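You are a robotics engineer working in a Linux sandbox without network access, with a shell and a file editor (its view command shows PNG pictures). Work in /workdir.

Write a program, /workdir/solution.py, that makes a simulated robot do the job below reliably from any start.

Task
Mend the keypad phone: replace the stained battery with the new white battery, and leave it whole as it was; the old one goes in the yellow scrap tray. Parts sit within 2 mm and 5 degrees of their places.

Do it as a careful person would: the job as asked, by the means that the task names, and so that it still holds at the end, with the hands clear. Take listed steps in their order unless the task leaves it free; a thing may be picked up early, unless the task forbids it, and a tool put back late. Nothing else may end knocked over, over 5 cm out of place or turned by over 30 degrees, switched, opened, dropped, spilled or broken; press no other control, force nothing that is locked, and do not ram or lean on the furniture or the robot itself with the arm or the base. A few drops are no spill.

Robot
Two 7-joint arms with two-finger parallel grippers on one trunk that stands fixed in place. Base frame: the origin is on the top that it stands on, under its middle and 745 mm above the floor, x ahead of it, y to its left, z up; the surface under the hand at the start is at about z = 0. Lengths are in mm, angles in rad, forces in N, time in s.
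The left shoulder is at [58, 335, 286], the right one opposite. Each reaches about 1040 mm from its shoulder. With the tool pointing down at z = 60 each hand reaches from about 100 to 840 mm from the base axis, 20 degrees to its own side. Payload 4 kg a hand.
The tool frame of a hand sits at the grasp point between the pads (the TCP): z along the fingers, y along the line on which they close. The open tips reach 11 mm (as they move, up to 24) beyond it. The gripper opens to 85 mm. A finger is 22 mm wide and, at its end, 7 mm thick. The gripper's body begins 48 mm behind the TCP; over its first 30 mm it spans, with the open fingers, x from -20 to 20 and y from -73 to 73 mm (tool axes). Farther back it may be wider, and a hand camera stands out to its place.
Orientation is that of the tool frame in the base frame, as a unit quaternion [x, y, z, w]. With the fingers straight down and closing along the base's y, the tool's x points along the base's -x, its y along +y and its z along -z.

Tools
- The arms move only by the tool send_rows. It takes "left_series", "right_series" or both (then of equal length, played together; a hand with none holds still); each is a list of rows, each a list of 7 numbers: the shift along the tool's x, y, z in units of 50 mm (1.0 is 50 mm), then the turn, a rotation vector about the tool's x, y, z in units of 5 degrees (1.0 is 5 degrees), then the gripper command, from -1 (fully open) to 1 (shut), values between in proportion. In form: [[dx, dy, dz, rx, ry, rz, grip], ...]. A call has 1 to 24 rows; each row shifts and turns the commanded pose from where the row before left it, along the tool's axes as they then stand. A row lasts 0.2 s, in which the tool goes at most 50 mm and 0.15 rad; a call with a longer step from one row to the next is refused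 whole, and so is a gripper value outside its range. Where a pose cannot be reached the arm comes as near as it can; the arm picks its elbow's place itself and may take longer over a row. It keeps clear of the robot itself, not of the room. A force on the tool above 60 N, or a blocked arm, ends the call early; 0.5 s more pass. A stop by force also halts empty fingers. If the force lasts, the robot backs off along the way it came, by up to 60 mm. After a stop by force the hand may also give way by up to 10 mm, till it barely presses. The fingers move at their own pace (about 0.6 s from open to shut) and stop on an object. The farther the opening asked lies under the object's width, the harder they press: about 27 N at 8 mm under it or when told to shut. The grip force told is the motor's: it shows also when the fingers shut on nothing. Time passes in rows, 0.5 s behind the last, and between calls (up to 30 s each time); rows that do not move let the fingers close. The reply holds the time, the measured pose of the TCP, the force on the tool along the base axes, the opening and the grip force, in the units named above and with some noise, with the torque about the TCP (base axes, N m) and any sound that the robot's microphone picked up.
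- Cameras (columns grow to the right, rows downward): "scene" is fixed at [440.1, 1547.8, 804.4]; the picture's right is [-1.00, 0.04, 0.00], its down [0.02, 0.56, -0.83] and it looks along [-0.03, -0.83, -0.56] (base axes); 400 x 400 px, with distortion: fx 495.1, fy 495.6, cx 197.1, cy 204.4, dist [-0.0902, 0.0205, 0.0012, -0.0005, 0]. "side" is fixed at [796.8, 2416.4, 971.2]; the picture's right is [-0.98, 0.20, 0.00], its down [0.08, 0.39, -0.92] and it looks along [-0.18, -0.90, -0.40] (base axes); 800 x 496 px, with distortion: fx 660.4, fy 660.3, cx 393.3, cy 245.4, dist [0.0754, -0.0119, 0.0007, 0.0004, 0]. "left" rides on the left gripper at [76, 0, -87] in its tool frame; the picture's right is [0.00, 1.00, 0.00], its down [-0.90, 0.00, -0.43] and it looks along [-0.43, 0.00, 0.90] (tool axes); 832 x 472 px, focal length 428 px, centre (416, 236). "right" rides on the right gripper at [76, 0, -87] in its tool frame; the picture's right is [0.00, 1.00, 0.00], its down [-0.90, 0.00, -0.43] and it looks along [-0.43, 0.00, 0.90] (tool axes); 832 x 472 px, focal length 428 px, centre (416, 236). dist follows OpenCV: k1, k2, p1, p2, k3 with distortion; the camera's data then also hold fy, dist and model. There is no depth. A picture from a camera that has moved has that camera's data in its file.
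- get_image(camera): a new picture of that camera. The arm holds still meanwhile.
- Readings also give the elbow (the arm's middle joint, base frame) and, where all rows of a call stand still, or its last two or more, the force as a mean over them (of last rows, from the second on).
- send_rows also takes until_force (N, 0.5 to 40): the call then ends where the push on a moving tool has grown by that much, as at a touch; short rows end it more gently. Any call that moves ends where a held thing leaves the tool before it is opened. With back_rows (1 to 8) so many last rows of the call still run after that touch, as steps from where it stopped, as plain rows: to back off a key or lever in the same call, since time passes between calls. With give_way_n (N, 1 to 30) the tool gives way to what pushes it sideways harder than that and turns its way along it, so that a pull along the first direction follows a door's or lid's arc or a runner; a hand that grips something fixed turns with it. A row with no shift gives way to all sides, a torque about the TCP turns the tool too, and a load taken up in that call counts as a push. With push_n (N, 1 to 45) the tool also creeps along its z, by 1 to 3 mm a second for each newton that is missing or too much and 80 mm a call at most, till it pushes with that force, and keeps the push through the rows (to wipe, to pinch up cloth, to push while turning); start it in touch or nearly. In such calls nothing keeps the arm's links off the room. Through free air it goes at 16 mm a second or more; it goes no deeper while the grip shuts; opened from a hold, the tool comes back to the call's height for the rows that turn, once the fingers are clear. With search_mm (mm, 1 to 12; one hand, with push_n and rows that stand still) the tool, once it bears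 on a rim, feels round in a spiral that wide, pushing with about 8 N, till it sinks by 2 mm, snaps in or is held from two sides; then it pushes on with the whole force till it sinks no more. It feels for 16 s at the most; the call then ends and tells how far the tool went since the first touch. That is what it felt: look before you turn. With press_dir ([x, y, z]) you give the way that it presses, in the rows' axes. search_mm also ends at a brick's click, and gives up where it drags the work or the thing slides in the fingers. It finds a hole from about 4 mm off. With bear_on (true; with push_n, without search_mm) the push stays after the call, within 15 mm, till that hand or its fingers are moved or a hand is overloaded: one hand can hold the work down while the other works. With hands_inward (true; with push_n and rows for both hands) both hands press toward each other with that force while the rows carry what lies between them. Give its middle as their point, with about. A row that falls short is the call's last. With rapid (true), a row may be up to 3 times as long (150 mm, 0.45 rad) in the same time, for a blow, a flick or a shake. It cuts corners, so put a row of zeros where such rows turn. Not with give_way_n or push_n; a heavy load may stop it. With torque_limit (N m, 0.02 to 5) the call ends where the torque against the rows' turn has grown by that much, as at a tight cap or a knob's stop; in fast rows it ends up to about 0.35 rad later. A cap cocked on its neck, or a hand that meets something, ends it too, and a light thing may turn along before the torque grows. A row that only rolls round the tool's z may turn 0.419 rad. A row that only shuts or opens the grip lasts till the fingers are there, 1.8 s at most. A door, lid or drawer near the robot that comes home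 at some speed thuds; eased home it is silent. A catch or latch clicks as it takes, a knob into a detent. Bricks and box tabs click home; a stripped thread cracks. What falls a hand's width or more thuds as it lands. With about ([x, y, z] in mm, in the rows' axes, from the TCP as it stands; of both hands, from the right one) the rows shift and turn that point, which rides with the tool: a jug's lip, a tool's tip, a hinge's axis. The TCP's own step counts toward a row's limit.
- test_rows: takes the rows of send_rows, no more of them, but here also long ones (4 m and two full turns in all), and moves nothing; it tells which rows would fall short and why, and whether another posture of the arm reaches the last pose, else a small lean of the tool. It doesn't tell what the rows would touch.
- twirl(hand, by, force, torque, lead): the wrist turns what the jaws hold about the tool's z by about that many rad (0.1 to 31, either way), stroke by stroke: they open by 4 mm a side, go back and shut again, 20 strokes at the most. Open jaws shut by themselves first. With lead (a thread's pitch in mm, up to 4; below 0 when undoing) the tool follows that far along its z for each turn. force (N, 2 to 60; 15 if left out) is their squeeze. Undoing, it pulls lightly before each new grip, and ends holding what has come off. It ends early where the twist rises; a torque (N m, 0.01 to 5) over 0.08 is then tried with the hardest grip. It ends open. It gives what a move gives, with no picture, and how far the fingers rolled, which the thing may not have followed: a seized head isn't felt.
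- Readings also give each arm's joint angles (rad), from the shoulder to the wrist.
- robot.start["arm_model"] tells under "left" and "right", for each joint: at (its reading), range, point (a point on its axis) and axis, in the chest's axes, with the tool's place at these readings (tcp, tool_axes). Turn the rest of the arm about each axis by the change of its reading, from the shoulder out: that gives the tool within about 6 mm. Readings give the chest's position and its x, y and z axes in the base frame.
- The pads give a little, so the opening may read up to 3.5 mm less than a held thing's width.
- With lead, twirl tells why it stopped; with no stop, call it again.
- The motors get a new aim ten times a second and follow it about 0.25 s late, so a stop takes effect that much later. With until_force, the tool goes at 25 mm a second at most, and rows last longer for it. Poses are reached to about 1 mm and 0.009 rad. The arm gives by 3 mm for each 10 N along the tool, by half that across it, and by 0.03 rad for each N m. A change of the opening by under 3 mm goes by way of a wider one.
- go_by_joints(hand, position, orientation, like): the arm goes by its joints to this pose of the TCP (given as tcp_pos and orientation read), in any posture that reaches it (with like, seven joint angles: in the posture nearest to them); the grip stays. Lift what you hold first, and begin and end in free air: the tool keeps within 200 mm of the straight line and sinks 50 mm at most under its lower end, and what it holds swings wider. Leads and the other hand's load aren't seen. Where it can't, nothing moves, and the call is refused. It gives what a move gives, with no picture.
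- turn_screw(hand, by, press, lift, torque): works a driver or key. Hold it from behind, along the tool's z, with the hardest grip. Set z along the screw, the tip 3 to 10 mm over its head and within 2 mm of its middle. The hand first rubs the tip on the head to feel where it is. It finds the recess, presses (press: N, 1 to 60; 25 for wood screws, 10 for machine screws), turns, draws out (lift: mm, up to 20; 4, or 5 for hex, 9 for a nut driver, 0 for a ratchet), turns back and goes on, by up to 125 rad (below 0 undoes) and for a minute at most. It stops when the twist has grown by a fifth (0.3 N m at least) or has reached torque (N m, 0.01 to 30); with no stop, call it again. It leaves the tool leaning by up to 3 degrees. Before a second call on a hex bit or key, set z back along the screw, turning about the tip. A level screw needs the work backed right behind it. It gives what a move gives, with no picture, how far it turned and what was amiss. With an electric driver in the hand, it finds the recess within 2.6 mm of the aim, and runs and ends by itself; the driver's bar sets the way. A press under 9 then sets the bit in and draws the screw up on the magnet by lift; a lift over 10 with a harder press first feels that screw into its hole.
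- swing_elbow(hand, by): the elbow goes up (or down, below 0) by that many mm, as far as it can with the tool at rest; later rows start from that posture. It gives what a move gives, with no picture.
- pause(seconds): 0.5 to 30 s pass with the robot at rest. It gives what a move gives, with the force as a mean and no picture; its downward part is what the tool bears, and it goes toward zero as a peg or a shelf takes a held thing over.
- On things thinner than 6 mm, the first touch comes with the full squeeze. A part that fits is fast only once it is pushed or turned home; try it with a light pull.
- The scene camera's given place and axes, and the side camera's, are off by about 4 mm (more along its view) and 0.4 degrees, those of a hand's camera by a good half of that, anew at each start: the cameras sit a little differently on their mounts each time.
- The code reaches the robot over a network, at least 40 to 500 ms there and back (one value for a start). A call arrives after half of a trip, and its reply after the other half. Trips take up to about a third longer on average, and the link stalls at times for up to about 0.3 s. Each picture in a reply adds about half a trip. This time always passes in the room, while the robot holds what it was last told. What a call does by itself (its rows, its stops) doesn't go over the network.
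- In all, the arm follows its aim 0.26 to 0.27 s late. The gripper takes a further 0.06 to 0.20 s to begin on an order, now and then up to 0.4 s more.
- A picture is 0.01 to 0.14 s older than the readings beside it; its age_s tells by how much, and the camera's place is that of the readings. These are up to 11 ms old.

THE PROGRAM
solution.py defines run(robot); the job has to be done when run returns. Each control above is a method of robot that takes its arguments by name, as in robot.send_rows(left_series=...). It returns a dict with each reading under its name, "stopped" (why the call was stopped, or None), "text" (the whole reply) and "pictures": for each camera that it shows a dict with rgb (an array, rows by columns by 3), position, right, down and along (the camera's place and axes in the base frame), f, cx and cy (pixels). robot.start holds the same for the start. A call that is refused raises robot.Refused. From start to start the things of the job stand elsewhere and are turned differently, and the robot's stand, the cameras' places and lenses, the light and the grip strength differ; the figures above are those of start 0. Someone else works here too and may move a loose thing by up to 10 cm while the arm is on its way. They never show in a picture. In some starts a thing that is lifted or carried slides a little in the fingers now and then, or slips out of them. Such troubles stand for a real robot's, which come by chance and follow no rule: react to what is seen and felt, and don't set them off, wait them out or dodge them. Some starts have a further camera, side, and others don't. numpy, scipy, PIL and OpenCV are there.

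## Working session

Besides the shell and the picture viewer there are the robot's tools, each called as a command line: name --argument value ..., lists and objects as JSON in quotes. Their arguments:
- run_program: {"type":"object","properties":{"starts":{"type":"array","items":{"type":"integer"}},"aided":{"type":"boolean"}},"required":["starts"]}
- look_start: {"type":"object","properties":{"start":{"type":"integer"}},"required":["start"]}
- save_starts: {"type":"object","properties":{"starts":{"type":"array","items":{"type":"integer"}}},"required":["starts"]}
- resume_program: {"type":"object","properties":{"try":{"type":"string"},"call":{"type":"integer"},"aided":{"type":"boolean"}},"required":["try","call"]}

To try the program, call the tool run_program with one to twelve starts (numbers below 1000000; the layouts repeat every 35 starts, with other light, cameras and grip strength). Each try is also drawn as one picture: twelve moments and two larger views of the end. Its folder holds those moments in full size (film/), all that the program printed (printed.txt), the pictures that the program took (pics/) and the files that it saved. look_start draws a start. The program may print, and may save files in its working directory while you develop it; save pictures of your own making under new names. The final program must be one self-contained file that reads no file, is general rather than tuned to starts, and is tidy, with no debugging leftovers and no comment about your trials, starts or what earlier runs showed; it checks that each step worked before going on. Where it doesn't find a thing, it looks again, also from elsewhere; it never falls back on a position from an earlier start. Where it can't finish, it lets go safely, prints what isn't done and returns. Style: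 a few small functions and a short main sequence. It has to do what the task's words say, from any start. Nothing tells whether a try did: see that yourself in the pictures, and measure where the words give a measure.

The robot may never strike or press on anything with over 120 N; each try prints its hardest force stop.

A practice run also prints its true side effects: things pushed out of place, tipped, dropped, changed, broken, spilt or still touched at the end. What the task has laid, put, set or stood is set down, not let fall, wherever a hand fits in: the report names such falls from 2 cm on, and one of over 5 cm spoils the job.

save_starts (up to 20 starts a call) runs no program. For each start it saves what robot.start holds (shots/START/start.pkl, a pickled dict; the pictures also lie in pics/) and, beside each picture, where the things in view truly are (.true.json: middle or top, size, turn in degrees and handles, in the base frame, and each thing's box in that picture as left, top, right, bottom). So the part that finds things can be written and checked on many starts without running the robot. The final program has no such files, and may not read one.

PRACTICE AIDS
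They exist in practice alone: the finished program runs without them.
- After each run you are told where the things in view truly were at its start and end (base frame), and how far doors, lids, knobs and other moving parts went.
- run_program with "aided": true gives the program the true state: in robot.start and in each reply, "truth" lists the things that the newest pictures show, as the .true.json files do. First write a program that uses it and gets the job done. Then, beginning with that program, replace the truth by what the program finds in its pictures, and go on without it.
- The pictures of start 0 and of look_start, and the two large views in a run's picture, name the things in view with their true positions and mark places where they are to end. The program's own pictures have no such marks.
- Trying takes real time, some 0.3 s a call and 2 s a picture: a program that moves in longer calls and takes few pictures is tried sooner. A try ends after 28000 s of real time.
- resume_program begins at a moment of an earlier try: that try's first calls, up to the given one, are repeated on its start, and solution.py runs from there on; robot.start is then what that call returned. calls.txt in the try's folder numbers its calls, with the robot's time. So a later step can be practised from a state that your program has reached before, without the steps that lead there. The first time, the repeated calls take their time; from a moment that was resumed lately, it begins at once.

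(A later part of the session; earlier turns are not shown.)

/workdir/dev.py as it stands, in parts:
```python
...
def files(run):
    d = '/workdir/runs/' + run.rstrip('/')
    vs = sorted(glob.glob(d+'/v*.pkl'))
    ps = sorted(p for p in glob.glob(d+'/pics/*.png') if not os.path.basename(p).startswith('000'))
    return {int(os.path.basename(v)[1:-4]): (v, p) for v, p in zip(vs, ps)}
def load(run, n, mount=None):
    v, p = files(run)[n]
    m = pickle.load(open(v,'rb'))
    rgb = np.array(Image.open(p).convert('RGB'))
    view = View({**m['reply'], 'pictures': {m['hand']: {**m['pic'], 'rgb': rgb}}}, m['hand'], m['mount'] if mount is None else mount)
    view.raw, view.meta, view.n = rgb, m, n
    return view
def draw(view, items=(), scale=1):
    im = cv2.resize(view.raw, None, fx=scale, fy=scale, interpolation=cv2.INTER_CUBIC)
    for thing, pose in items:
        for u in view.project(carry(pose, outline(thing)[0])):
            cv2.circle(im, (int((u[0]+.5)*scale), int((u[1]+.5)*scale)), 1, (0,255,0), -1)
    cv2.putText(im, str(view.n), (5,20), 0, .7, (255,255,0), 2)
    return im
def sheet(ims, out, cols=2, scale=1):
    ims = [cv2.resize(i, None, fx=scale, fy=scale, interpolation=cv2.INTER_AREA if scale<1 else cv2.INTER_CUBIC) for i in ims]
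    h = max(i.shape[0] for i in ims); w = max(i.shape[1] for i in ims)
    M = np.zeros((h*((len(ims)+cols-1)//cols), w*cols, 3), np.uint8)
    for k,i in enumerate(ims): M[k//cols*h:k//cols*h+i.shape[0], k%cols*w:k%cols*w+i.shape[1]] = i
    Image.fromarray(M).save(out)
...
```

run_program --starts '[21,22,23,24,26,27,28,29,30,31,32,33]' --aided true

```text
start 21: the program ran to its end; ended at 146 s after 72 calls; force stops 0; side effects: none; picture: runs/016_start21/film.png
truly, at the start (base frame, mm): white battery middle [435.0, 680.0, 16.0], turned -174.0 degrees; keypad phone middle [463.0, 520.0, 30.0], turned -135.0 degrees; red battery cover middle [463.0, 520.0, 35.0], turned -135.0 degrees; yellow scrap tray top [325.0, 396.0, 4.0], turned -135.0 degrees; battery rest middle [435.0, 680.0, 7.0], turned -174.0 degrees; iron phone holder middle [463.0, 520.0, 15.0], turned -135.0 degrees; scrap tray middle [325.0, 396.0, 14.0], turned -135.0 degrees; battery leaflet middle [642.0, 357.0, 133.0], turned -117.0 degrees
truly, at the end (base frame, mm): white battery middle [435.0, 680.0, 16.0], turned -174.0 degrees; keypad phone middle [463.0, 520.0, 30.0], turned -135.0 degrees; red battery cover middle [388.0, 568.0, 4.0], turned -134.0 degrees; stained battery middle [457.0, 513.0, 34.0], turned -135.0 degrees; yellow scrap tray top [325.0, 396.0, 4.0], turned -135.0 degrees; iron phone holder middle [463.0, 520.0, 15.0], turned -135.0 degrees; battery leaflet middle [642.0, 357.0, 133.0], turned -117.0 degrees; battery rest middle [435.0, 680.0, 7.0], turned -174.0 degrees; scrap tray middle [325.0, 396.0, 14.0], turned -135.0 degrees; small yellow plug middle [771.0, 769.0, 4.0], turned -135.0 degrees
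stopped: could not find the cover; not done: take the cover off, put the stained battery in the tray, fit the white battery, snap the cover on

start 22: the program ran to its end; ended at 322 s after 202 calls; force stops 0; side effects: none; picture: runs/016_start22/film.png
truly, at the start (base frame, mm): white battery middle [582.0, 685.0, 16.0], turned -168.0 degrees; keypad phone middle [463.0, 520.0, 30.0], turned -135.0 degrees; red battery cover middle [463.0, 520.0, 35.0], turned -135.0 degrees; yellow scrap tray top [325.0, 396.0, 4.0], turned -135.0 degrees; iron phone holder middle [463.0, 520.0, 15.0], turned -135.0 degrees; battery rest middle [582.0, 685.0, 7.0], turned -168.0 degrees; scrap tray middle [325.0, 396.0, 14.0], turned -135.0 degrees; small yellow plug middle [771.0, 769.0, 4.0], turned -135.0 degrees; yellow lead middle [700.0, 877.0, 2.0]
truly, at the end (base frame, mm): white battery middle [457.0, 514.0, 34.0], turned -135.0 degrees; keypad phone middle [463.0, 520.0, 30.0], turned -135.0 degrees; red battery cover middle [392.0, 575.0, 4.0], turned -135.0 degrees; stained battery middle [325.0, 397.0, 7.0], turned -135.0 degrees; yellow scrap tray top [325.0, 396.0, 4.0], turned -135.0 degrees; battery leaflet middle [711.0, 308.0, 133.0], turned -130.0 degrees; iron phone holder middle [463.0, 520.0, 15.0], turned -135.0 degrees; battery rest middle [582.0, 685.0, 7.0], turned -168.0 degrees; purple phone middle [880.0, 668.0, 40.0], turned -135.0 degrees; scrap tray middle [325.0, 396.0, 14.0], turned -135.0 degrees; small yellow plug middle [771.0, 769.0, 4.0], turned -135.0 degrees
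stopped: could not find the cover; not done: snap the cover on

start 23: the program ran to its end; ended at 416 s after 198 calls; force stops 0; side effects: none; picture: runs/016_start23/film.png
truly, at the start (base frame, mm): white battery middle [464.0, 659.0, 16.0], turned -145.0 degrees; keypad phone middle [463.0, 520.0, 30.0], turned -135.0 degrees; red battery cover middle [463.0, 520.0, 35.0], turned -135.0 degrees; yellow scrap tray top [325.0, 396.0, 4.0], turned -135.0 degrees; iron phone holder middle [463.0, 520.0, 15.0], turned -135.0 degrees; scrap tray middle [325.0, 396.0, 14.0], turned -135.0 degrees; battery rest middle [464.0, 659.0, 7.0], turned -145.0 degrees; battery leaflet middle [621.0, 270.0, 133.0], turned -136.0 degrees
truly, at the end (base frame, mm): white battery middle [472.0, 600.0, 15.0], turned -146.0 degrees; keypad phone middle [463.0, 520.0, 30.0], turned -135.0 degrees; red battery cover middle [347.0, 573.0, 4.0], turned -135.0 degrees; stained battery middle [325.0, 396.0, 7.0], turned -131.0 degrees; yellow scrap tray top [324.0, 395.0, 4.0], turned -135.0 degrees; battery rest middle [479.0, 640.0, 7.0], turned -147.0 degrees; iron phone holder middle [463.0, 520.0, 15.0], turned -135.0 degrees; small yellow plug middle [771.0, 769.0, 4.0], turned -135.0 degrees; purple phone middle [880.0, 668.0, 40.0], turned -135.0 degrees; large yellow plug middle [808.0, 806.0, 5.0], turned -135.0 degrees; battery leaflet middle [621.0, 270.0, 133.0], turned -136.0 degrees; yellow lead middle [700.0, 877.0, 2.0]; green phone middle [944.0, 732.0, 40.0], turned -135.0 degrees
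stopped: could not find the white battery; not done: fit the white battery, snap the cover on

start 24: the program ran to its end; ended at 359 s after 222 calls; force stops 0; side effects: none; picture: runs/016_start24/film.png
truly, at the start (base frame, mm): white battery middle [578.0, 630.0, 16.0], turned -125.0 degrees; keypad phone middle [463.0, 520.0, 30.0], turned -135.0 degrees; red battery cover middle [463.0, 520.0, 35.0], turned -135.0 degrees; yellow scrap tray top [325.0, 396.0, 4.0], turned -135.0 degrees; iron phone holder middle [463.0, 520.0, 15.0], turned -135.0 degrees; scrap tray middle [325.0, 396.0, 14.0], turned -135.0 degrees; battery leaflet middle [574.0, 330.0, 133.0], turned -133.0 degrees; battery rest middle [578.0, 630.0, 7.0], turned -125.0 degrees
truly, at the end (base frame, mm): white battery middle [457.0, 513.0, 34.0], turned -135.0 degrees; keypad phone middle [463.0, 520.0, 30.0], turned -135.0 degrees; red battery cover middle [463.0, 520.0, 35.0], turned -135.0 degrees; stained battery middle [326.0, 397.0, 7.0], turned -125.0 degrees; yellow scrap tray top [325.0, 396.0, 4.0], turned -135.0 degrees; iron phone holder middle [463.0, 520.0, 15.0], turned -135.0 degrees; battery leaflet middle [574.0, 330.0, 133.0], turned -133.0 degrees; battery rest middle [578.0, 630.0, 7.0], turned -125.0 degrees; scrap tray middle [325.0, 396.0, 14.0], turned -135.0 degrees; small yellow plug middle [771.0, 769.0, 4.0], turned -135.0 degrees

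start 26: the program ran to its end; ended at 286 s after 153 calls; force stops 0; side effects: none; picture: runs/016_start26/film.png
truly, at the start (base frame, mm): white battery middle [621.0, 677.0, 16.0], turned -140.0 degrees; keypad phone middle [463.0, 520.0, 30.0], turned -135.0 degrees; red battery cover middle [463.0, 520.0, 35.0], turned -135.0 degrees; yellow scrap tray top [325.0, 396.0, 4.0], turned -135.0 degrees; iron phone holder middle [463.0, 520.0, 15.0], turned -135.0 degrees; battery leaflet middle [657.0, 404.0, 133.0], turned -129.0 degrees; battery rest middle [621.0, 677.0, 7.0], turned -140.0 degrees; scrap tray middle [325.0, 396.0, 14.0], turned -135.0 degrees
truly, at the end (base frame, mm): white battery middle [621.0, 677.0, 16.0], turned -140.0 degrees; keypad phone middle [463.0, 520.0, 30.0], turned -135.0 degrees; red battery cover middle [351.0, 572.0, 4.0], turned -135.0 degrees; stained battery middle [382.0, 456.0, 11.0], turned 54.0 degrees; yellow scrap tray top [325.0, 396.0, 4.0], turned -135.0 degrees; battery leaflet middle [657.0, 404.0, 133.0], turned -129.0 degrees; iron phone holder middle [463.0, 520.0, 15.0], turned -135.0 degrees; scrap tray middle [325.0, 396.0, 14.0], turned -135.0 degrees
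stopped: could not find the stained battery; not done: put the stained battery in the tray, fit the white battery, snap the cover on

start 27: the program ran to its end; ended at 380 s after 227 calls; force stops 0; side effects: none; picture: runs/016_start27/film.png
truly, at the start (base frame, mm): white battery middle [598.0, 628.0, 16.0], turned -148.0 degrees; keypad phone middle [463.0, 520.0, 30.0], turned -135.0 degrees; red battery cover middle [463.0, 520.0, 35.0], turned -135.0 degrees; yellow scrap tray top [325.0, 396.0, 4.0], turned -135.0 degrees; iron phone holder middle [463.0, 520.0, 15.0], turned -135.0 degrees; scrap tray middle [325.0, 396.0, 14.0], turned -135.0 degrees; battery leaflet middle [693.0, 444.0, 133.0], turned -144.0 degrees; battery rest middle [598.0, 628.0, 7.0], turned -148.0 degrees
truly, at the end (base frame, mm): white battery middle [457.0, 513.0, 34.0], turned -135.0 degrees; keypad phone middle [463.0, 520.0, 30.0], turned -135.0 degrees; red battery cover middle [463.0, 520.0, 35.0], turned -135.0 degrees; stained battery middle [330.0, 418.0, 7.0], turned -137.0 degrees; iron phone holder middle [463.0, 520.0, 15.0], turned -135.0 degrees; battery rest middle [598.0, 628.0, 7.0], turned -148.0 degrees; scrap tray middle [325.0, 396.0, 14.0], turned -135.0 degrees; battery leaflet middle [693.0, 444.0, 133.0], turned -144.0 degrees; small yellow plug middle [771.0, 769.0, 4.0], turned -135.0 degrees

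start 28: the program ran to its end; ended at 555 s after 323 calls; force stops 0; side effects: none; picture: runs/016_start28/film.png
truly, at the start (base frame, mm): white battery middle [444.0, 664.0, 16.0], turned -137.0 degrees; keypad phone middle [463.0, 520.0, 30.0], turned -135.0 degrees; red battery cover middle [463.0, 520.0, 35.0], turned -135.0 degrees; yellow scrap tray top [325.0, 396.0, 4.0], turned -135.0 degrees; iron phone holder middle [463.0, 520.0, 15.0], turned -135.0 degrees; battery rest middle [444.0, 664.0, 7.0], turned -137.0 degrees; battery leaflet middle [650.0, 366.0, 133.0], turned -121.0 degrees; scrap tray middle [325.0, 396.0, 14.0], turned -135.0 degrees; small yellow plug middle [771.0, 769.0, 4.0], turned -135.0 degrees; yellow lead middle [700.0, 877.0, 2.0]
truly, at the end (base frame, mm): white battery middle [529.0, 646.0, 3.0], turned -133.0 degrees; keypad phone middle [463.0, 520.0, 30.0], turned -135.0 degrees; red battery cover middle [329.0, 576.0, 4.0], turned -135.0 degrees; stained battery middle [326.0, 397.0, 7.0], turned -135.0 degrees; yellow scrap tray top [325.0, 396.0, 4.0], turned -135.0 degrees; battery rest middle [451.0, 665.0, 7.0], turned -133.0 degrees; iron phone holder middle [463.0, 520.0, 15.0], turned -135.0 degrees; battery leaflet middle [650.0, 366.0, 133.0], turned -121.0 degrees; small yellow plug middle [771.0, 769.0, 4.0], turned -135.0 degrees; yellow lead middle [700.0, 877.0, 2.0]; scrap tray middle [325.0, 396.0, 14.0], turned -135.0 degrees; large yellow plug middle [808.0, 806.0, 5.0], turned -135.0 degrees; purple phone middle [880.0, 668.0, 40.0], turned -135.0 degrees; small purple plug middle [863.0, 861.0, 4.0], turned -135.0 degrees; green phone middle [944.0, 732.0, 40.0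], turned -135.0 degrees
stopped: could not pick up the white battery; not done: fit the white battery, snap the cover on

start 29: the program ran to its end; ended at 428 s after 294 calls; force stops 0; side effects: none; picture: runs/016_start29/film.png
truly, at the start (base frame, mm): white battery middle [569.0, 706.0, 16.0], turned -121.0 degrees; keypad phone middle [463.0, 520.0, 30.0], turned -135.0 degrees; red battery cover middle [463.0, 520.0, 35.0], turned -135.0 degrees; yellow scrap tray top [325.0, 396.0, 4.0], turned -135.0 degrees; iron phone holder middle [463.0, 520.0, 15.0], turned -135.0 degrees; battery rest middle [569.0, 706.0, 7.0], turned -121.0 degrees; scrap tray middle [325.0, 396.0, 14.0], turned -135.0 degrees; battery leaflet middle [636.0, 297.0, 133.0], turned -148.0 degrees; small yellow plug middle [771.0, 769.0, 4.0], turned -135.0 degrees; yellow lead middle [700.0, 877.0, 2.0]
truly, at the end (base frame, mm): white battery middle [457.0, 513.0, 34.0], turned -135.0 degrees; keypad phone middle [463.0, 520.0, 30.0], turned -135.0 degrees; red battery cover middle [463.0, 520.0, 35.0], turned -135.0 degrees; stained battery middle [326.0, 396.0, 7.0], turned -135.0 degrees; yellow scrap tray top [322.0, 393.0, 4.0], turned -135.0 degrees; iron phone holder middle [463.0, 520.0, 15.0], turned -135.0 degrees; scrap tray middle [322.0, 393.0, 14.0], turned -135.0 degrees; battery rest middle [569.0, 706.0, 7.0], turned -121.0 degrees; battery leaflet middle [636.0, 297.0, 133.0], turned -148.0 degrees; small yellow plug middle [771.0, 769.0, 4.0], turned -135.0 degrees

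start 30: the program ran to its end; ended at 148 s after 70 calls; force stops 0; side effects: none; picture: runs/016_start30/film.png
truly, at the start (base frame, mm): white battery middle [670.0, 610.0, 16.0], turned -139.0 degrees; keypad phone middle [463.0, 520.0, 30.0], turned -135.0 degrees; red battery cover middle [463.0, 520.0, 35.0], turned -135.0 degrees; yellow scrap tray top [325.0, 396.0, 4.0], turned -135.0 degrees; iron phone holder middle [463.0, 520.0, 15.0], turned -135.0 degrees; battery rest middle [670.0, 610.0, 7.0], turned -139.0 degrees; scrap tray middle [325.0, 396.0, 14.0], turned -135.0 degrees; battery leaflet middle [613.0, 298.0, 133.0], turned -132.0 degrees
truly, at the end (base frame, mm): white battery middle [670.0, 610.0, 16.0], turned -139.0 degrees; keypad phone middle [463.0, 520.0, 30.0], turned -135.0 degrees; red battery cover middle [396.0, 577.0, 4.0], turned -134.0 degrees; stained battery middle [457.0, 513.0, 34.0], turned -135.0 degrees; yellow scrap tray top [325.0, 396.0, 4.0], turned -135.0 degrees; iron phone holder middle [463.0, 520.0, 15.0], turned -135.0 degrees; battery rest middle [670.0, 610.0, 7.0], turned -139.0 degrees; battery leaflet middle [613.0, 298.0, 133.0], turned -132.0 degrees; scrap tray middle [325.0, 396.0, 14.0], turned -135.0 degrees; small yellow plug middle [771.0, 769.0, 4.0], turned -135.0 degrees
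stopped: could not find the cover; not done: take the cover off, put the stained battery in the tray, fit the white battery, snap the cover on

start 31: the program ran to its end; ended at 276 s after 213 calls; force stops 0; side effects: none; picture: runs/016_start31/film.png
truly, at the start (base frame, mm): white battery middle [560.0, 652.0, 16.0], turned -130.0 degrees; keypad phone middle [463.0, 520.0, 30.0], turned -135.0 degrees; red battery cover middle [463.0, 520.0, 35.0], turned -135.0 degrees; yellow scrap tray top [325.0, 396.0, 4.0], turned -135.0 degrees; iron phone holder middle [463.0, 520.0, 15.0], turned -135.0 degrees; battery rest middle [560.0, 652.0, 7.0], turned -130.0 degrees; battery leaflet middle [669.0, 415.0, 133.0], turned -122.0 degrees; scrap tray middle [325.0, 396.0, 14.0], turned -135.0 degrees
truly, at the end (base frame, mm): white battery middle [457.0, 514.0, 34.0], turned -135.0 degrees; keypad phone middle [463.0, 520.0, 30.0], turned -135.0 degrees; red battery cover middle [463.0, 520.0, 35.0], turned -135.0 degrees; stained battery middle [323.0, 395.0, 7.0], turned -130.0 degrees; yellow scrap tray top [324.0, 395.0, 4.0], turned -135.0 degrees; iron phone holder middle [463.0, 520.0, 15.0], turned -135.0 degrees; battery rest middle [560.0, 652.0, 7.0], turned -130.0 degrees; battery leaflet middle [669.0, 415.0, 133.0], turned -122.0 degrees; scrap tray middle [324.0, 395.0, 14.0], turned -135.0 degrees; small yellow plug middle [771.0, 769.0, 4.0], turned -135.0 degrees

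start 32: the program ran to its end; ended at 400 s after 300 calls; force stops 0; side effects: none; picture: runs/016_start32/film.png
truly, at the start (base frame, mm): white battery middle [580.0, 681.0, 16.0], turned -170.0 degrees; keypad phone middle [463.0, 520.0, 30.0], turned -135.0 degrees; red battery cover middle [463.0, 520.0, 35.0], turned -135.0 degrees; yellow scrap tray top [325.0, 396.0, 4.0], turned -135.0 degrees; iron phone holder middle [463.0, 520.0, 15.0], turned -135.0 degrees; battery rest middle [580.0, 681.0, 7.0], turned -170.0 degrees; scrap tray middle [325.0, 396.0, 14.0], turned -135.0 degrees; battery leaflet middle [647.0, 256.0, 133.0], turned -146.0 degrees
truly, at the end (base frame, mm): white battery middle [580.0, 681.0, 16.0], turned -170.0 degrees; keypad phone middle [463.0, 520.0, 30.0], turned -135.0 degrees; red battery cover middle [349.0, 571.0, 4.0], turned -135.0 degrees; stained battery middle [348.0, 413.0, 19.0], turned -135.0 degrees; yellow scrap tray top [325.0, 396.0, 4.0], turned -135.0 degrees; scrap tray middle [325.0, 396.0, 14.0], turned -135.0 degrees; iron phone holder middle [463.0, 520.0, 15.0], turned -135.0 degrees; battery leaflet middle [647.0, 256.0, 133.0], turned -146.0 degrees; battery rest middle [580.0, 681.0, 7.0], turned -170.0 degrees
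stopped: could not pick up the stained battery; not done: put the stained battery in the tray, fit the white battery, snap the cover on

start 33: the program ran to its end; ended at 372 s after 273 calls; force stops 0; side effects: none; picture: runs/016_start33/film.png
truly, at the start (base frame, mm): white battery middle [419.0, 663.0, 16.0], turned -99.0 degrees; keypad phone middle [463.0, 520.0, 30.0], turned -135.0 degrees; red battery cover middle [463.0, 520.0, 35.0], turned -135.0 degrees; yellow scrap tray top [325.0, 396.0, 4.0], turned -135.0 degrees; iron phone holder middle [463.0, 520.0, 15.0], turned -135.0 degrees; scrap tray middle [325.0, 396.0, 14.0], turned -135.0 degrees; battery leaflet middle [654.0, 438.0, 133.0], turned -130.0 degrees; battery rest middle [419.0, 663.0, 7.0], turned -99.0 degrees
truly, at the end (base frame, mm): white battery middle [457.0, 514.0, 34.0], turned -135.0 degrees; keypad phone middle [463.0, 520.0, 30.0], turned -135.0 degrees; red battery cover middle [463.0, 520.0, 35.0], turned -135.0 degrees; stained battery middle [324.0, 397.0, 7.0], turned -134.0 degrees; yellow scrap tray top [325.0, 396.0, 4.0], turned -135.0 degrees; iron phone holder middle [463.0, 520.0, 15.0], turned -135.0 degrees; battery leaflet middle [654.0, 438.0, 133.0], turned -130.0 degrees; battery rest middle [419.0, 663.0, 7.0], turned -99.0 degrees; scrap tray middle [325.0, 396.0, 14.0], turned -135.0 degrees; small yellow plug middle [771.0, 769.0, 4.0], turned -135.0 degrees
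```

```bash
cd /workdir; python3 scan.py 016 | sed 's/ [0-9]*:TOUCH-pick/ T/g'; python3 - <<'E'
from dev import *
ims=[]
for s in (21,22,23,26,28,30,32):
    run=f'016_start{s}'; F=files(run); ns=sorted(F)
    ns=[n for n in ns if 'find' in pickle.load(open(F[n][0],'rb'))['who']]
    k=ns[-10] if s not in (28,32) else ns[-2]
    im=draw(load(run,k)); cv2.putText(im,str(s),(60,20),0,.7,(0,255,255),2); ims.append(im)
sheet(ims,'v1.png')
E
```

```text
21 | 44:DROP-c 45:AGAIN 70:stopped: could not find the cover; not done: take the cover off, put the stained battery i [72]
22 | 41:DROP-c 42:AGAIN | 79:DROP-s 80:AGAIN 87:AGAIN | 130:DROP-w 131:AGAIN 151:in-w | 174:DROP-c 175:AGAIN 200:stopped: could not find the cover; not done: snap the cover on [202]
23 | 45:DROP-c 46:AGAIN | 83:DROP-s 84:AGAIN 94:AGAIN | 134:DROP-w 135:AGAIN 149:AGAIN T T 169:AGAIN 196:stopped: could not find the white battery; not done: fit the white battery, snap the cover [198]
24 | 41:DROP-c 42:AGAIN T T | 87:DROP-s 88:AGAIN 95:AGAIN | 142:DROP-w 143:AGAIN 162:in-w 167:in-w | 188:DROP-c 189:AGAIN 212:in-c(slid [-0.2, -0.5, 0.2, 2.5, -0.1, -0.2]) | [222]
26 | 42:DROP-c 43:AGAIN T T T T 69:DRAG 76:AGAIN T T T | 125:DROP-s 126:AGAIN 151:stopped: could not find the stained battery; not done: put the stained battery in the tray [153]
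27 | 44:DROP-c 45:AGAIN T T T T 74:DRAG 81:AGAIN | 117:DROP-s 118:AGAIN | 134:LOST 138:AGAIN 156:DROP-w 157:AGAIN 176:in-w | 197:DROP-c 198:AGAIN 217:in-c | [227]
28 | 41:DROP-c 42:AGAIN | 77:DROP-s 78:AGAIN 85:AGAIN | 126:DROP-w 127:AGAIN T T T T 153:DRAG 160:AGAIN T T T T 186:DRAG 192:AGAIN T 214:AGAIN T 236:AGAIN T 258:AGAIN T 280:AGAIN T T T 310:DRAG 316:AGAIN 321:stopped: could not pick up the white battery; not done: fit the white battery, snap the co [323]
29 | 41:DROP-c 42:AGAIN | 80:DROP-s 81:AGAIN 91:AGAIN 113:LOST 116:AGAIN | 155:DROP-w 156:AGAIN 178:in-w | 199:DROP-c 200:AGAIN T T T T 226:DRAG 233:AGAIN T T T T 259:DRAG 265:AGAIN 284:in-c | [294]
30 | 42:DROP-c 43:AGAIN 68:stopped: could not find the cover; not done: take the cover off, put the stained battery i [70]
31 | 42:DROP-c 43:AGAIN 54:AGAIN | 91:DROP-s 92:AGAIN 99:AGAIN | 138:DROP-w 139:AGAIN 158:in-w | 181:DROP-c 182:AGAIN 203:in-c | [213]
32 | 41:DROP-c 42:AGAIN | 78:DROP-s 79:AGAIN 86:AGAIN 126:DRAG 132:AGAIN 166:DRAG 172:AGAIN 207:DRAG 213:AGAIN 250:AGAIN 270:DRAG 276:AGAIN 298:stopped: could not pick up the stained battery; not done: put the stained battery in the t [300]
33 | 41:DROP-c 42:AGAIN 60:LOST 61:AGAIN 72:AGAIN | 110:DROP-s 111:AGAIN 118:AGAIN 143:LOST 144:AGAIN 151:AGAIN | 197:DROP-w 198:AGAIN 219:in-w | 240:DROP-c 241:AGAIN 263:in-c | [273]
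```

View /workdir/v1.png

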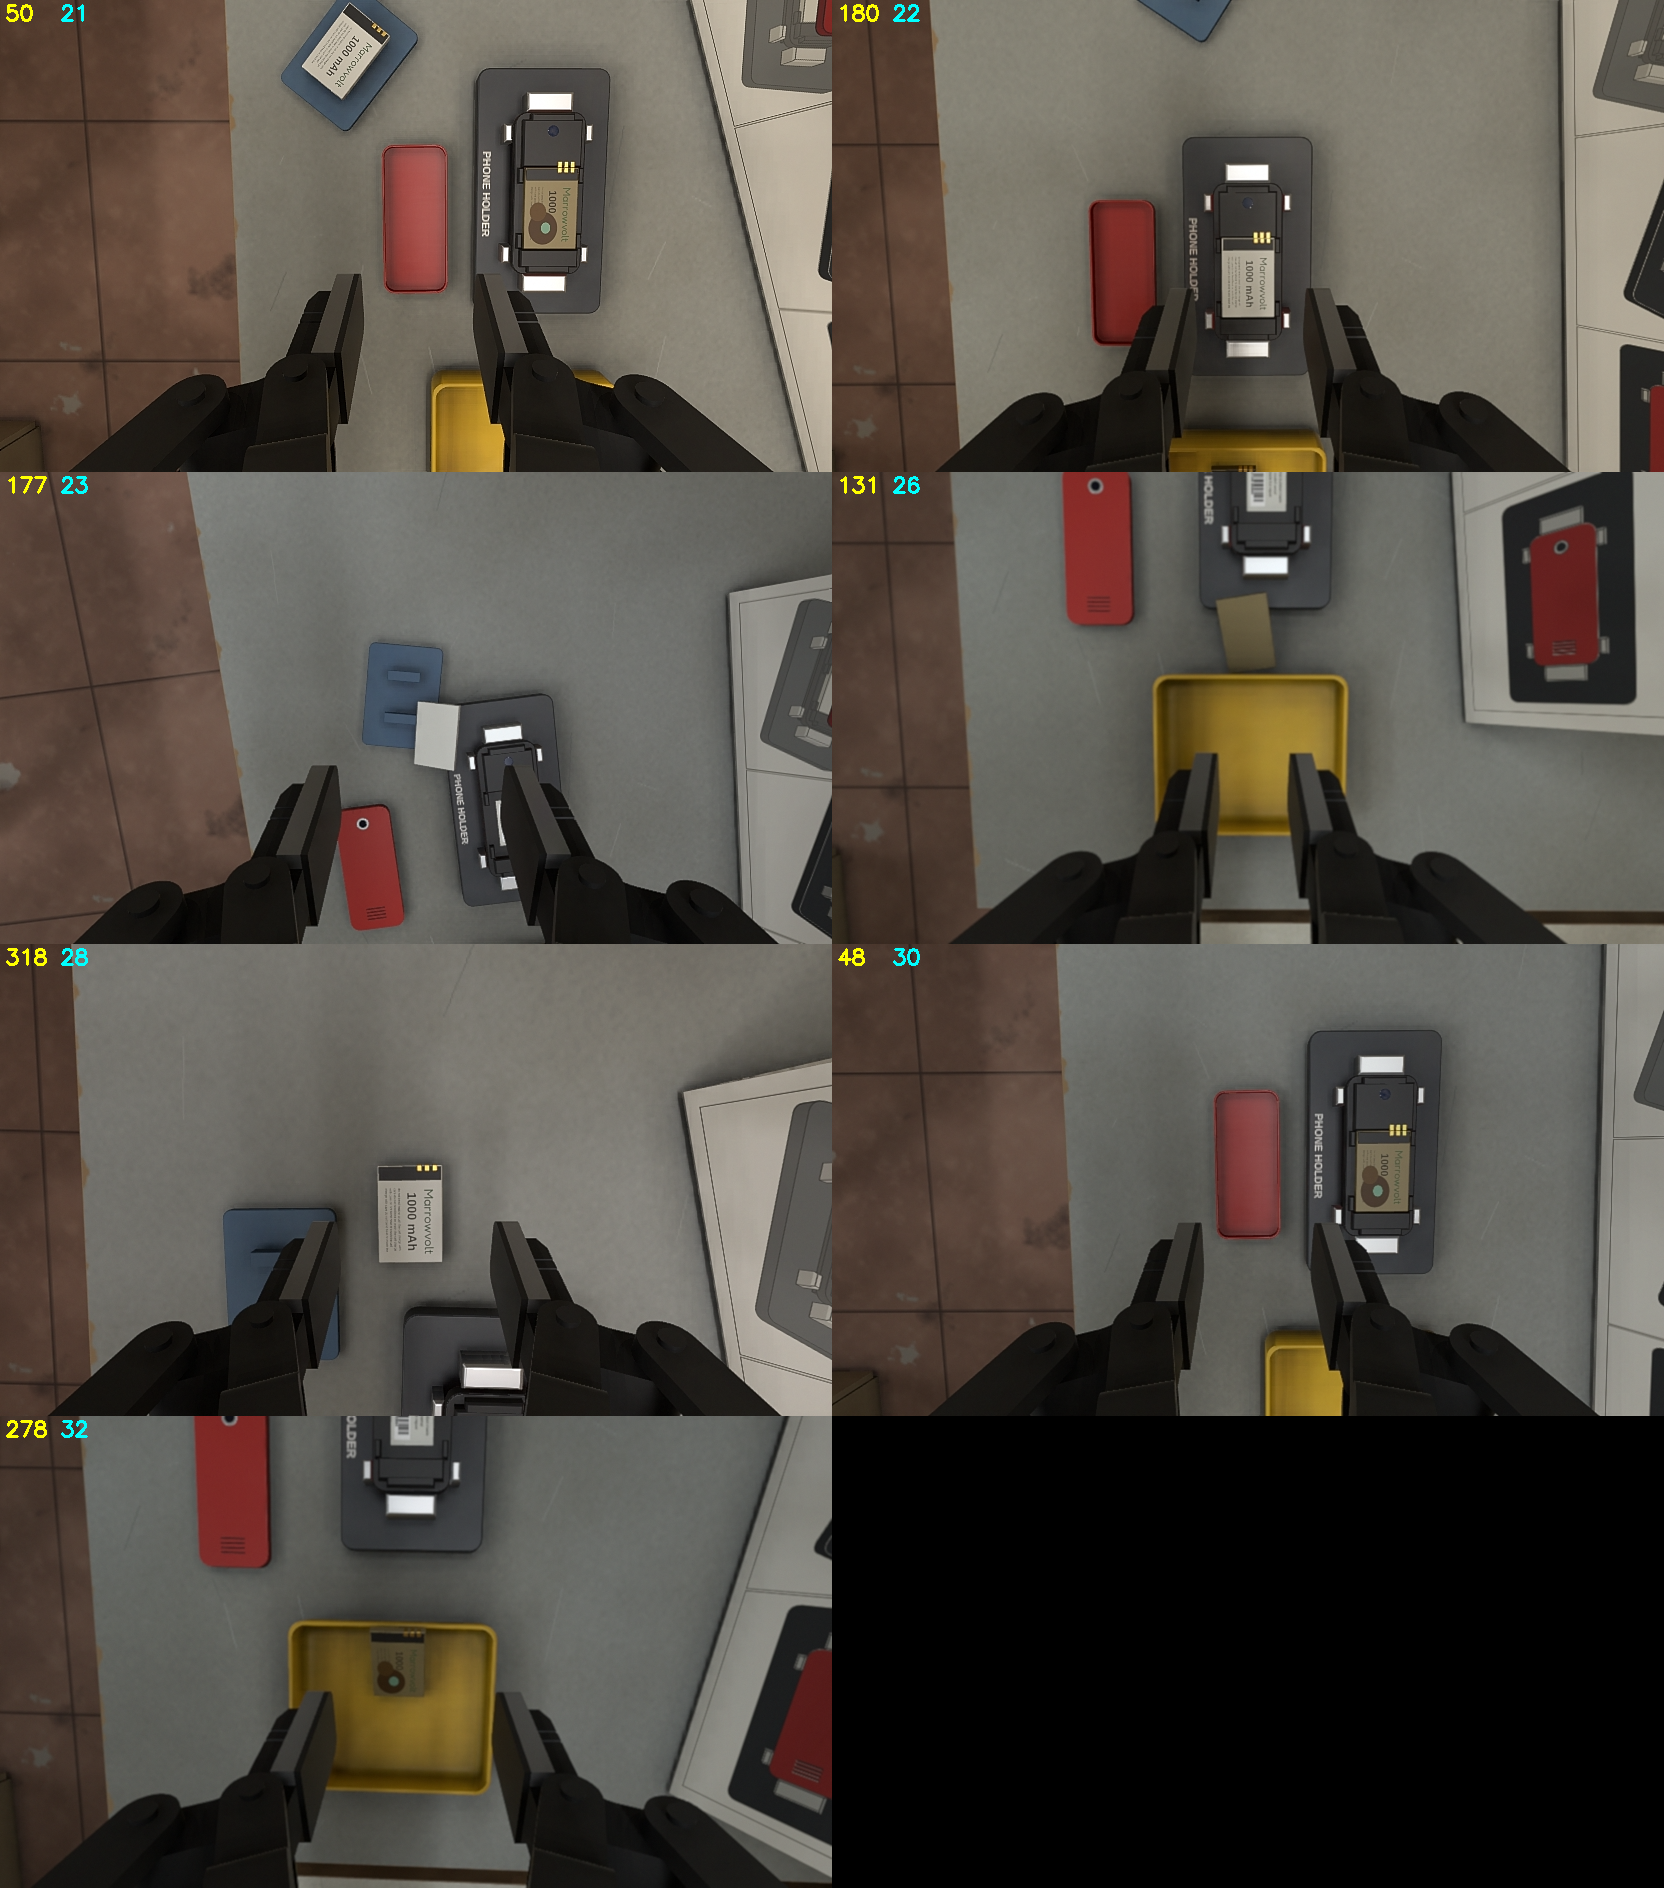

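```bash
cd /workdir && lg(){ awk '/FIT/{last=$0; next} {if(last!=""){print last; last=""}; print}' runs/$1/log.txt | awk -v a=$2 -v b=$3 '$1+0>=a{p=1} $1+0>b{p=0} p' | grep -v 'travel<find' | cut -c1-170; }; lg 016_start28 134 235; echo; lg 016_start32 86 128
```

```text
  134 t259.8 travel<close_in<pick n4 483.6 614.0 202.6 21.1 1.6 43.0 f 1 gap 48.1 
  135 t261.6 travel<close_in<pick n4 483.5 614.3 72.9 21.5 1.5 43.0 f 1 gap 48.1 
  136 LOOK close_in<pick 
     FIT white battery [136] free6 match 1.00 [462.98 631.08 7.22 10.88 1.63 43.54] TRUE [465.0, 632.0, 6.0] -137.0 11
  137 t265.2 feel<close_in<pick n9 467.6 628.0 39.4 10.9 1.5 43.8 f 1 gap 48.1 
  138 LOOK close_in<pick 
     FIT white battery [136, 138] free6 match 1.00 [464.44 631.06 9.38 11.48 0.28 42.83] TRUE [465.0, 632.0, 6.0] -137.0 11
  139 t267.8 feel<close_in<pick n5 468.0 627.8 36.1 11.2 1.1 43.6 f 0 gap 48.1 ['stopped in row 4 TOUCH']
  140 t269.4 feel<settle<close_in<pick n7 468.1 627.6 36.1 11.3 0.6 43.1 f 1 gap 48.1 ['stopped in row 3 TOUCH']
  141 LOOK close_in<pick 
     FIT white battery [141] free6 match 1.00 [464.70 631.13 9.80 11.43 -0.10 42.80] TRUE [465.0, 632.0, 6.0] -137.0 11
  142 t271.8 pick n3 468.1 627.6 56.0 11.5 0.6 43.2 f 0 gap 48.1 
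  143 t273.2 open_to<pick n1 468.1 627.4 55.7 11.5 0.7 43.1 f 1 gap 40.8 
  144 t274.4 travel<close_in<pick n1 468.1 627.5 75.7 11.5 0.6 43.2 f 0 gap 40.8 
  145 t275.7 travel<close_in<pick n1 474.0 621.3 75.2 11.8 0.3 42.6 f 0 gap 40.8 
  146 LOOK close_in<pick 
     FIT white battery [146] free6 match 1.00 [464.66 631.26 9.21 11.63 0.31 42.80] TRUE [465.0, 632.0, 6.0] -137.0 11
  147 t279.3 feel<close_in<pick n9 468.6 627.3 40.5 11.9 0.3 42.6 f 1 gap 40.8 
  148 LOOK close_in<pick 
     FIT white battery [146, 148] free6 match 1.00 [464.97 631.20 9.63 11.43 -0.05 42.81] TRUE [465.0, 632.0, 6.0] -137.0 11
  149 t282.0 feel<close_in<pick n6 468.5 627.3 36.4 11.7 0.3 42.6 f 2 gap 40.8 ['stopped in row 4 TOUCH']
  150 t283.6 feel<settle<close_in<pick n7 468.6 627.1 36.4 11.7 0.3 42.6 f 1 gap 40.8 ['stopped in row 3 TOUCH']
  151 LOOK close_in<pick 
     FIT white battery [151] free6 match 1.00 [464.89 630.96 9.74 11.60 -0.20 42.75] TRUE [465.0, 632.0, 6.0] -137.0 11
  152 t286.0 pick n3 468.3 627.3 56.2 11.8 0.1 42.7 f 1 gap 40.8 
  153 t287.8 open_to<drag_clear<pick n1 468.1 627.5 56.2 11.8 0.1 42.7 f 0 gap 0.0 
  154 t289.0 travel<drag_clear<pick n1 468.0 627.6 56.2 11.4 -0.2 43.3 f 1 gap 0.0 
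  155 t290.2 travel<drag_clear<pick n1 467.3 627.8 47.9 11.4 -0.2 43.2 f 1 gap 0.0 
  156 t293.9 feel<drag_clear<pick n15 469.1 627.7 32.2 11.4 -0.2 43.3 f 0 gap 0.0 ['stopped in row 14 TOUCH']
  157 t296.9 drag_clear<pick n10 492.4 636.2 29.6 11.4 -0.2 43.2 f 1 gap 0.0 
  158 t298.9 drag_clear<pick n4 491.5 636.6 59.8 11.4 -0.3 43.3 f 1 gap 0.0 
  159 t300.5 open_to<drag_clear<pick n1 491.4 636.4 59.3 11.4 -0.2 43.3 f 1 gap 47.9 
  162 LOOK find<find_again<pick 
  165 LOOK find<find_again<pick 
     FIT white battery [162, 165] free4 match 1.00 [485.52 638.38 6.25 0.00 0.00 42.83] TRUE [486.0, 639.0, 3.0] -137.0 0
  166 t311.8 open_to<pick n1 491.8 635.7 189.7 -0.1 -20.3 43.0 f 1 gap 47.9 
  167 t313.6 travel<close_in<pick n3 484.3 638.0 189.0 -0.3 -0.2 42.6 f 1 gap 47.9 
  168 t315.4 travel<close_in<pick n4 485.2 638.6 73.2 -0.1 -0.1 42.6 f 1 gap 47.9 
  169 LOOK close_in<pick 
     FIT white battery [169] free4 match 1.00 [485.58 638.21 6.09 0.00 0.00 42.70] TRUE [486.0, 639.0, 3.0] -137.0 0
  170 t318.9 feel<close_in<pick n9 485.3 637.6 38.4 -0.2 -0.2 42.6 f 0 gap 47.9 
  171 LOOK close_in<pick 
     FIT white battery [169, 171] free4 match 1.00 [485.54 638.31 6.50 0.00 0.00 42.69] TRUE [486.0, 639.0, 3.0] -137.0 0
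  172 t321.9 feel<close_in<pick n6 485.0 638.8 28.5 -0.1 -0.2 42.6 f 1 gap 47.9 ['stopped in row 6 TOUCH']
  173 t323.7 feel<settle<close_in<pick n3 486.4 638.9 28.2 0.3 0.2 42.7 f 1 gap 47.9 ['stopped in row 3 TOUCH']
  174 LOOK close_in<pick 
     FIT white battery [174] free4 match 1.00 [485.29 638.35 6.24 0.00 0.00 42.67] TRUE [486.0, 639.0, 3.0] -137.0 0
  175 t326.0 pick n3 486.4 639.0 48.2 0.1 0.1 42.7 f 1 gap 47.9 
  176 t327.4 open_to<pick n1 486.3 638.9 47.7 0.2 0.2 42.7 f 0 gap 41.0 
  177 t328.8 travel<close_in<pick n1 484.8 639.7 75.0 0.1 0.1 42.7 f 1 gap 41.0 
  178 t330.0 travel<close_in<pick n1 484.8 638.8 74.3 -0.2 -0.2 42.7 f 1 gap 41.0 
  179 LOOK close_in<pick 
     FIT white battery [179] free4 match 1.00 [485.42 638.25 6.13 0.00 0.00 42.72] TRUE [486.0, 639.0, 3.0] -137.0 0
  180 t333.6 feel<close_in<pick n9 484.8 638.1 37.9 -0.1 -0.2 42.7 f 1 gap 41.0 
  181 LOOK close_in<pick 
     FIT white battery [179, 181] free4 match 1.00 [485.48 638.31 6.26 0.00 0.00 42.70] TRUE [486.0, 639.0, 3.0] -137.0 0
  182 t336.7 feel<close_in<pick n6 485.6 638.2 27.2 -0.1 -0.2 42.7 f 1 gap 41.4 ['stopped in row 6 TOUCH']
  183 t338.4 feel<settle<close_in<pick n2 485.2 638.3 27.2 -0.1 -0.2 42.7 f 1 gap 41.4 ['stopped in row 2 TOUCH']
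  184 LOOK close_in<pick 
     FIT white battery [184] free4 match 0.98 [485.37 638.30 6.11 0.00 0.00 42.61] TRUE [486.0, 639.0, 3.0] -137.0 0
  185 t340.7 pick n3 484.5 638.6 47.1 -0.1 -0.2 42.7 f 1 gap 40.8 
  186 t342.4 open_to<drag_clear<pick n1 484.6 638.5 46.7 -0.1 -0.2 42.7 f 1 gap 0.1 
  187 t343.5 travel<drag_clear<pick n1 485.7 638.4 45.4 -0.2 0.3 42.7 f 1 gap 0.1 
  188 t347.4 feel<drag_clear<pick n15 485.8 638.6 29.5 -0.2 0.2 42.7 f 1 gap 0.1 ['stopped in row 14 TOUCH']
  189 t350.4 drag_clear<pick n10 509.1 646.7 29.3 -0.1 0.0 42.7 f 4 gap 0.1 
  190 t351.9 drag_clear<pick n3 509.1 646.9 57.9 -0.2 0.2 42.7 f 1 gap 0.1 
  191 t353.8 open_to<drag_clear<pick n1 509.1 646.7 57.4 -0.2 0.2 42.7 f 1 gap 48.8 
  194 LOOK find<find_again<pick 
  197 LOOK find<find_again<pick 
     FIT white battery [194, 197] free4 match 1.00 [508.11 645.82 5.78 0.00 0.00 42.99] TRUE [509.0, 646.0, 3.0] -137.0 0
  198 t364.8 open_to<pick n1 510.0 647.1 187.1 -0.1 -19.8 42.9 f 1 gap 48.8 
  199 t366.4 travel<close_in<pick n3 508.5 646.6 187.1 0.1 0.2 43.1 f 1 gap 48.8 
  200 t368.9 travel<close_in<pick n4 508.8 645.0 72.2 0.1 0.2 43.1 f 0 gap 48.8 
  201 LOOK close_in<pick 
     FIT white battery [201] free4 match 1.00 [508.33 645.90 5.99 0.00 0.00 42.93] TRUE [509.0, 646.0, 3.0] -137.0 0
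  202 t372.3 feel<close_in<pick n8 508.8 645.5 36.0 -0.0 0.3 43.1 f 0 gap 48.8 
  203 LOOK close_in<pick 
     FIT white battery [201, 203] free4 match 1.00 [508.28 645.96 6.40 0.00 0.00 42.85] TRUE [509.0, 646.0, 3.0] -137.0 0
  204 t375.5 feel<close_in<pick n6 507.6 646.3 26.0 0.1 0.2 43.1 f 0 gap 48.8 ['stopped in row 6 TOUCH']
  205 t376.9 feel<settle<close_in<pick n2 508.8 646.4 26.0 -0.1 -0.2 42.5 f 4 gap 48.8 
  206 t378.1 feel<settle<close_in<pick n1 508.8 646.3 25.9 -0.0 -0.4 42.6 f 5 gap 48.8 
  207 t379.3 feel<settle<close_in<pick n1 508.9 646.3 25.8 0.2 0.2 43.1 f 5 gap 48.8 
  208 t380.5 feel<settle<close_in<pick n1 509.0 646.3 25.7 0.3 0.1 43.1 f 6 gap 49.2 
  209 t381.7 feel<settle<close_in<pick n1 508.4 646.3 25.9 -0.1 -0.3 42.5 f 6 gap 48.8 
  210 LOOK close_in<pick 
     FIT white battery [210] free4 match 1.00 [508.32 645.80 6.11 0.00 0.00 42.84] TRUE [509.0, 646.0, 3.0] -137.0 0
  211 t383.8 open_to<lift<pick n1 510.1 646.7 29.7 -0.2 -0.4 42.5 f 12 gap 22.7 
  212 t385.8 open_to<lift<pick n1 510.2 646.7 29.8 -0.2 -0.4 42.5 f 1 gap 48.1 
  213 t387.2 pick n2 507.8 645.1 41.4 -0.5 -0.0 42.9 f 1 gap 48.1 
  216 LOOK find<find_again<pick 
  219 LOOK find<find_again<pick 
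     FIT white battery [216, 219] free4 match 1.00 [505.90 648.56 5.99 0.00 0.00 43.15] TRUE [507.0, 649.0, 3.0] -137.0 0
  220 t398.4 open_to<pick n1 506.6 645.6 171.0 -0.4 -19.8 42.9 f 1 gap 48.1 
  221 t400.8 travel<close_in<pick n3 505.0 648.6 171.5 0.0 0.0 43.3 f 1 gap 48.1 
  222 t402.3 travel<close_in<pick n3 504.2 647.8 69.8 0.1 -0.0 43.3 f 1 gap 48.1 
  223 LOOK close_in<pick 
     FIT white battery [223] free4 match 1.00 [506.19 648.52 6.13 0.00 0.00 43.17] TRUE [507.0, 649.0, 3.0] -137.0 0
  224 t405.7 feel<close_in<pick n8 504.9 647.9 34.0 0.0 0.0 43.2 f 1 gap 48.1 
  225 LOOK close_in<pick 
     FIT white battery [223, 225] free4 match 1.00 [506.16 648.51 6.33 0.00 0.00 43.12] TRUE [507.0, 649.0, 3.0] -137.0 0
  226 t408.6 feel<close_in<pick n5 505.2 648.3 26.1 0.1 -0.0 43.3 f 0 gap 48.1 ['stopped in row 5 TOUCH']
  227 t409.9 feel<settle<close_in<pick n2 506.3 648.8 26.2 -0.2 0.2 43.3 f 4 gap 48.6 
  228 t411.1 feel<settle<close_in<pick n1 506.5 648.9 26.1 0.0 0.1 42.9 f 4 gap 48.6 
  229 t412.4 feel<settle<close_in<pick n1 506.6 648.7 26.0 0.2 0.2 42.9 f 5 gap 48.6 
  230 t413.5 feel<settle<close_in<pick n1 506.4 648.8 26.2 -0.2 -0.2 42.9 f 6 gap 48.6 
  231 t414.7 feel<settle<close_in<pick n1 506.4 648.8 26.1 -0.1 -0.2 42.9 f 8 gap 48.6 
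  232 LOOK close_in<pick 
     FIT white battery [232] free4 match 1.00 [506.31 648.18 6.24 0.00 0.00 43.45] TRUE [507.0, 649.0, 3.0] -136.0 0
  233 t417.1 open_to<lift<pick n1 507.7 648.8 29.3 -0.6 -0.3 43.4 f 14 gap 22.9 
  234 t419.1 open_to<lift<pick n1 507.2 648.5 28.4 -0.7 -0.1 43.4 f 1 gap 48.4 
  235 t420.7 pick n3 505.5 647.2 41.7 -0.3 0.2 43.4 f 1 gap 48.4 

  88 LOOK find<find_again 
  91 LOOK find<find_again 
     FIT stained battery [88, 91] free6 match 0.93 [347.79 412.87 22.83 -1.65 -27.79 45.61] TRUE [348.0, 413.0, 19.0] -135.0 28
  92 t142.3 open_to<pick n1 273.4 386.4 320.4 -0.3 -19.8 13.5 f 1 gap 48.0 
  93 t144.3 travel<close_in<pick n6 325.7 393.1 320.6 -1.8 -27.4 45.9 f 1 gap 48.0 
  94 t146.0 travel<close_in<pick n7 324.0 392.0 182.9 -1.8 -27.5 45.9 f 1 gap 48.0 
  95 LOOK close_in<pick 
     FIT stained battery [95] free6 match 0.98 [347.70 412.79 25.28 -2.12 -29.27 46.00] TRUE [348.0, 413.0, 19.0] -135.0 28
  96 t147.7 feel<close_in<pick n8 329.2 394.8 177.6 -1.3 -27.3 45.6 f 1 gap 48.0 
  97 LOOK close_in<pick 
     FIT stained battery [95, 97] free6 match 0.95 [347.73 413.01 23.76 -1.83 -28.67 45.78] TRUE [348.0, 413.0, 19.0] -135.0 28
  98 t149.6 feel<close_in<pick n24 331.9 395.5 171.9 -1.3 -27.4 46.0 f 1 gap 48.0 
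  99 t151.0 feel<close_in<pick n7 333.8 395.7 166.2 -0.9 -27.1 45.9 f 1 gap 48.0 
  100 t152.5 feel<settle<close_in<pick n24 335.0 395.7 162.3 -1.0 -26.7 45.8 f 1 gap 48.0 
  101 t154.1 feel<settle<close_in<pick n19 337.1 396.0 157.7 -0.5 -26.6 45.6 f 1 gap 48.0 
  102 t155.7 feel<settle<close_in<pick n24 338.7 396.3 153.3 -0.4 -26.6 45.6 f 1 gap 48.0 
  103 t157.4 feel<settle<close_in<pick n16 340.4 396.5 149.1 0.0 -26.4 45.9 f 1 gap 48.0 
  104 t159.0 feel<settle<close_in<pick n24 342.2 396.8 143.8 0.0 -26.0 45.9 f 1 gap 48.0 
  105 t160.7 feel<settle<close_in<pick n13 344.0 397.0 139.2 0.5 -25.8 45.8 f 1 gap 48.0 
  106 t162.3 feel<settle<close_in<pick n24 345.3 396.8 134.9 0.6 -25.8 45.6 f 0 gap 48.0 
  107 t164.0 feel<settle<close_in<pick n10 346.7 397.7 129.7 0.8 -25.5 45.5 f 0 gap 48.0 
  108 t165.6 feel<settle<close_in<pick n24 349.2 398.1 125.7 0.8 -25.5 45.5 f 1 gap 48.0 
  109 t167.1 feel<settle<close_in<pick n7 349.5 398.8 121.4 1.0 -25.4 45.9 f 0 gap 48.0 
  110 LOOK close_in<pick 
     FIT stained battery [110] free6 match 0.98 [347.71 412.94 21.17 -1.09 -27.52 45.66] TRUE [348.0, 413.0, 19.0] -135.0 28
  111 t168.6 pick n3 350.9 398.8 141.6 1.0 -25.4 45.8 f 0 gap 48.0 
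  112 t169.7 open_to<pick n1 350.5 397.9 141.6 1.0 -25.4 45.8 f 1 gap 40.8 
  113 t170.6 travel<close_in<pick n1 339.9 392.4 142.9 0.7 -26.1 45.5 f 0 gap 40.8 
  114 t171.4 travel<close_in<pick n1 341.1 391.9 139.7 0.7 -26.0 45.4 f 1 gap 40.8 
  115 LOOK close_in<pick 
     FIT stained battery [115] free6 match 1.00 [347.27 413.26 18.43 -1.94 -26.32 45.61] TRUE [348.0, 413.0, 19.0] -135.0 28
  116 t174.6 feel<close_in<pick n10 353.3 404.7 101.5 1.1 -23.3 45.4 f 1 gap 40.8 
  117 LOOK close_in<pick 
     FIT stained battery [115, 117] free6 match 1.00 [347.43 413.03 20.04 -1.00 -27.09 45.44] TRUE [348.0, 413.0, 19.0] -135.0 28
  118 t176.0 feel<close_in<pick n16 353.6 405.2 100.4 1.1 -23.3 45.4 f 1 gap 40.8 
  119 t178.2 feel<settle<close_in<pick n22 355.8 404.5 93.4 1.1 -23.3 45.4 f 1 gap 40.8 
  120 t179.7 feel<settle<close_in<pick n20 356.6 405.3 89.9 1.1 -23.3 45.8 f 0 gap 40.8 
  121 t181.1 feel<settle<close_in<pick n19 357.7 405.0 86.6 1.6 -23.2 45.7 f 1 gap 40.8 
  122 t182.4 feel<settle<close_in<pick n18 357.9 405.1 83.9 1.6 -23.1 45.7 f 1 gap 40.8 
  123 t183.6 feel<settle<close_in<pick n17 358.9 405.0 81.9 1.6 -23.2 45.7 f 1 gap 40.8 
  124 LOOK close_in<pick 
     FIT stained battery [124] free6 match 1.00 [347.25 412.77 20.02 -0.50 -27.38 45.29] TRUE [348.0, 413.0, 19.0] -135.0 28
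  125 t185.2 pick n3 359.2 404.9 102.5 1.6 -23.3 45.7 f 1 gap 40.8 
  126 t186.6 open_to<drag_clear<pick n1 359.4 405.1 102.0 1.6 -23.3 45.7 f 1 gap 0.0 
  127 t187.5 travel<drag_clear<pick n1 355.3 404.5 102.6 1.2 -24.0 45.3 f 1 gap 0.0 
  128 t188.4 travel<drag_clear<pick n1 356.8 403.9 91.8 1.7 -23.7 45.2 f 1 gap 0.0 
```

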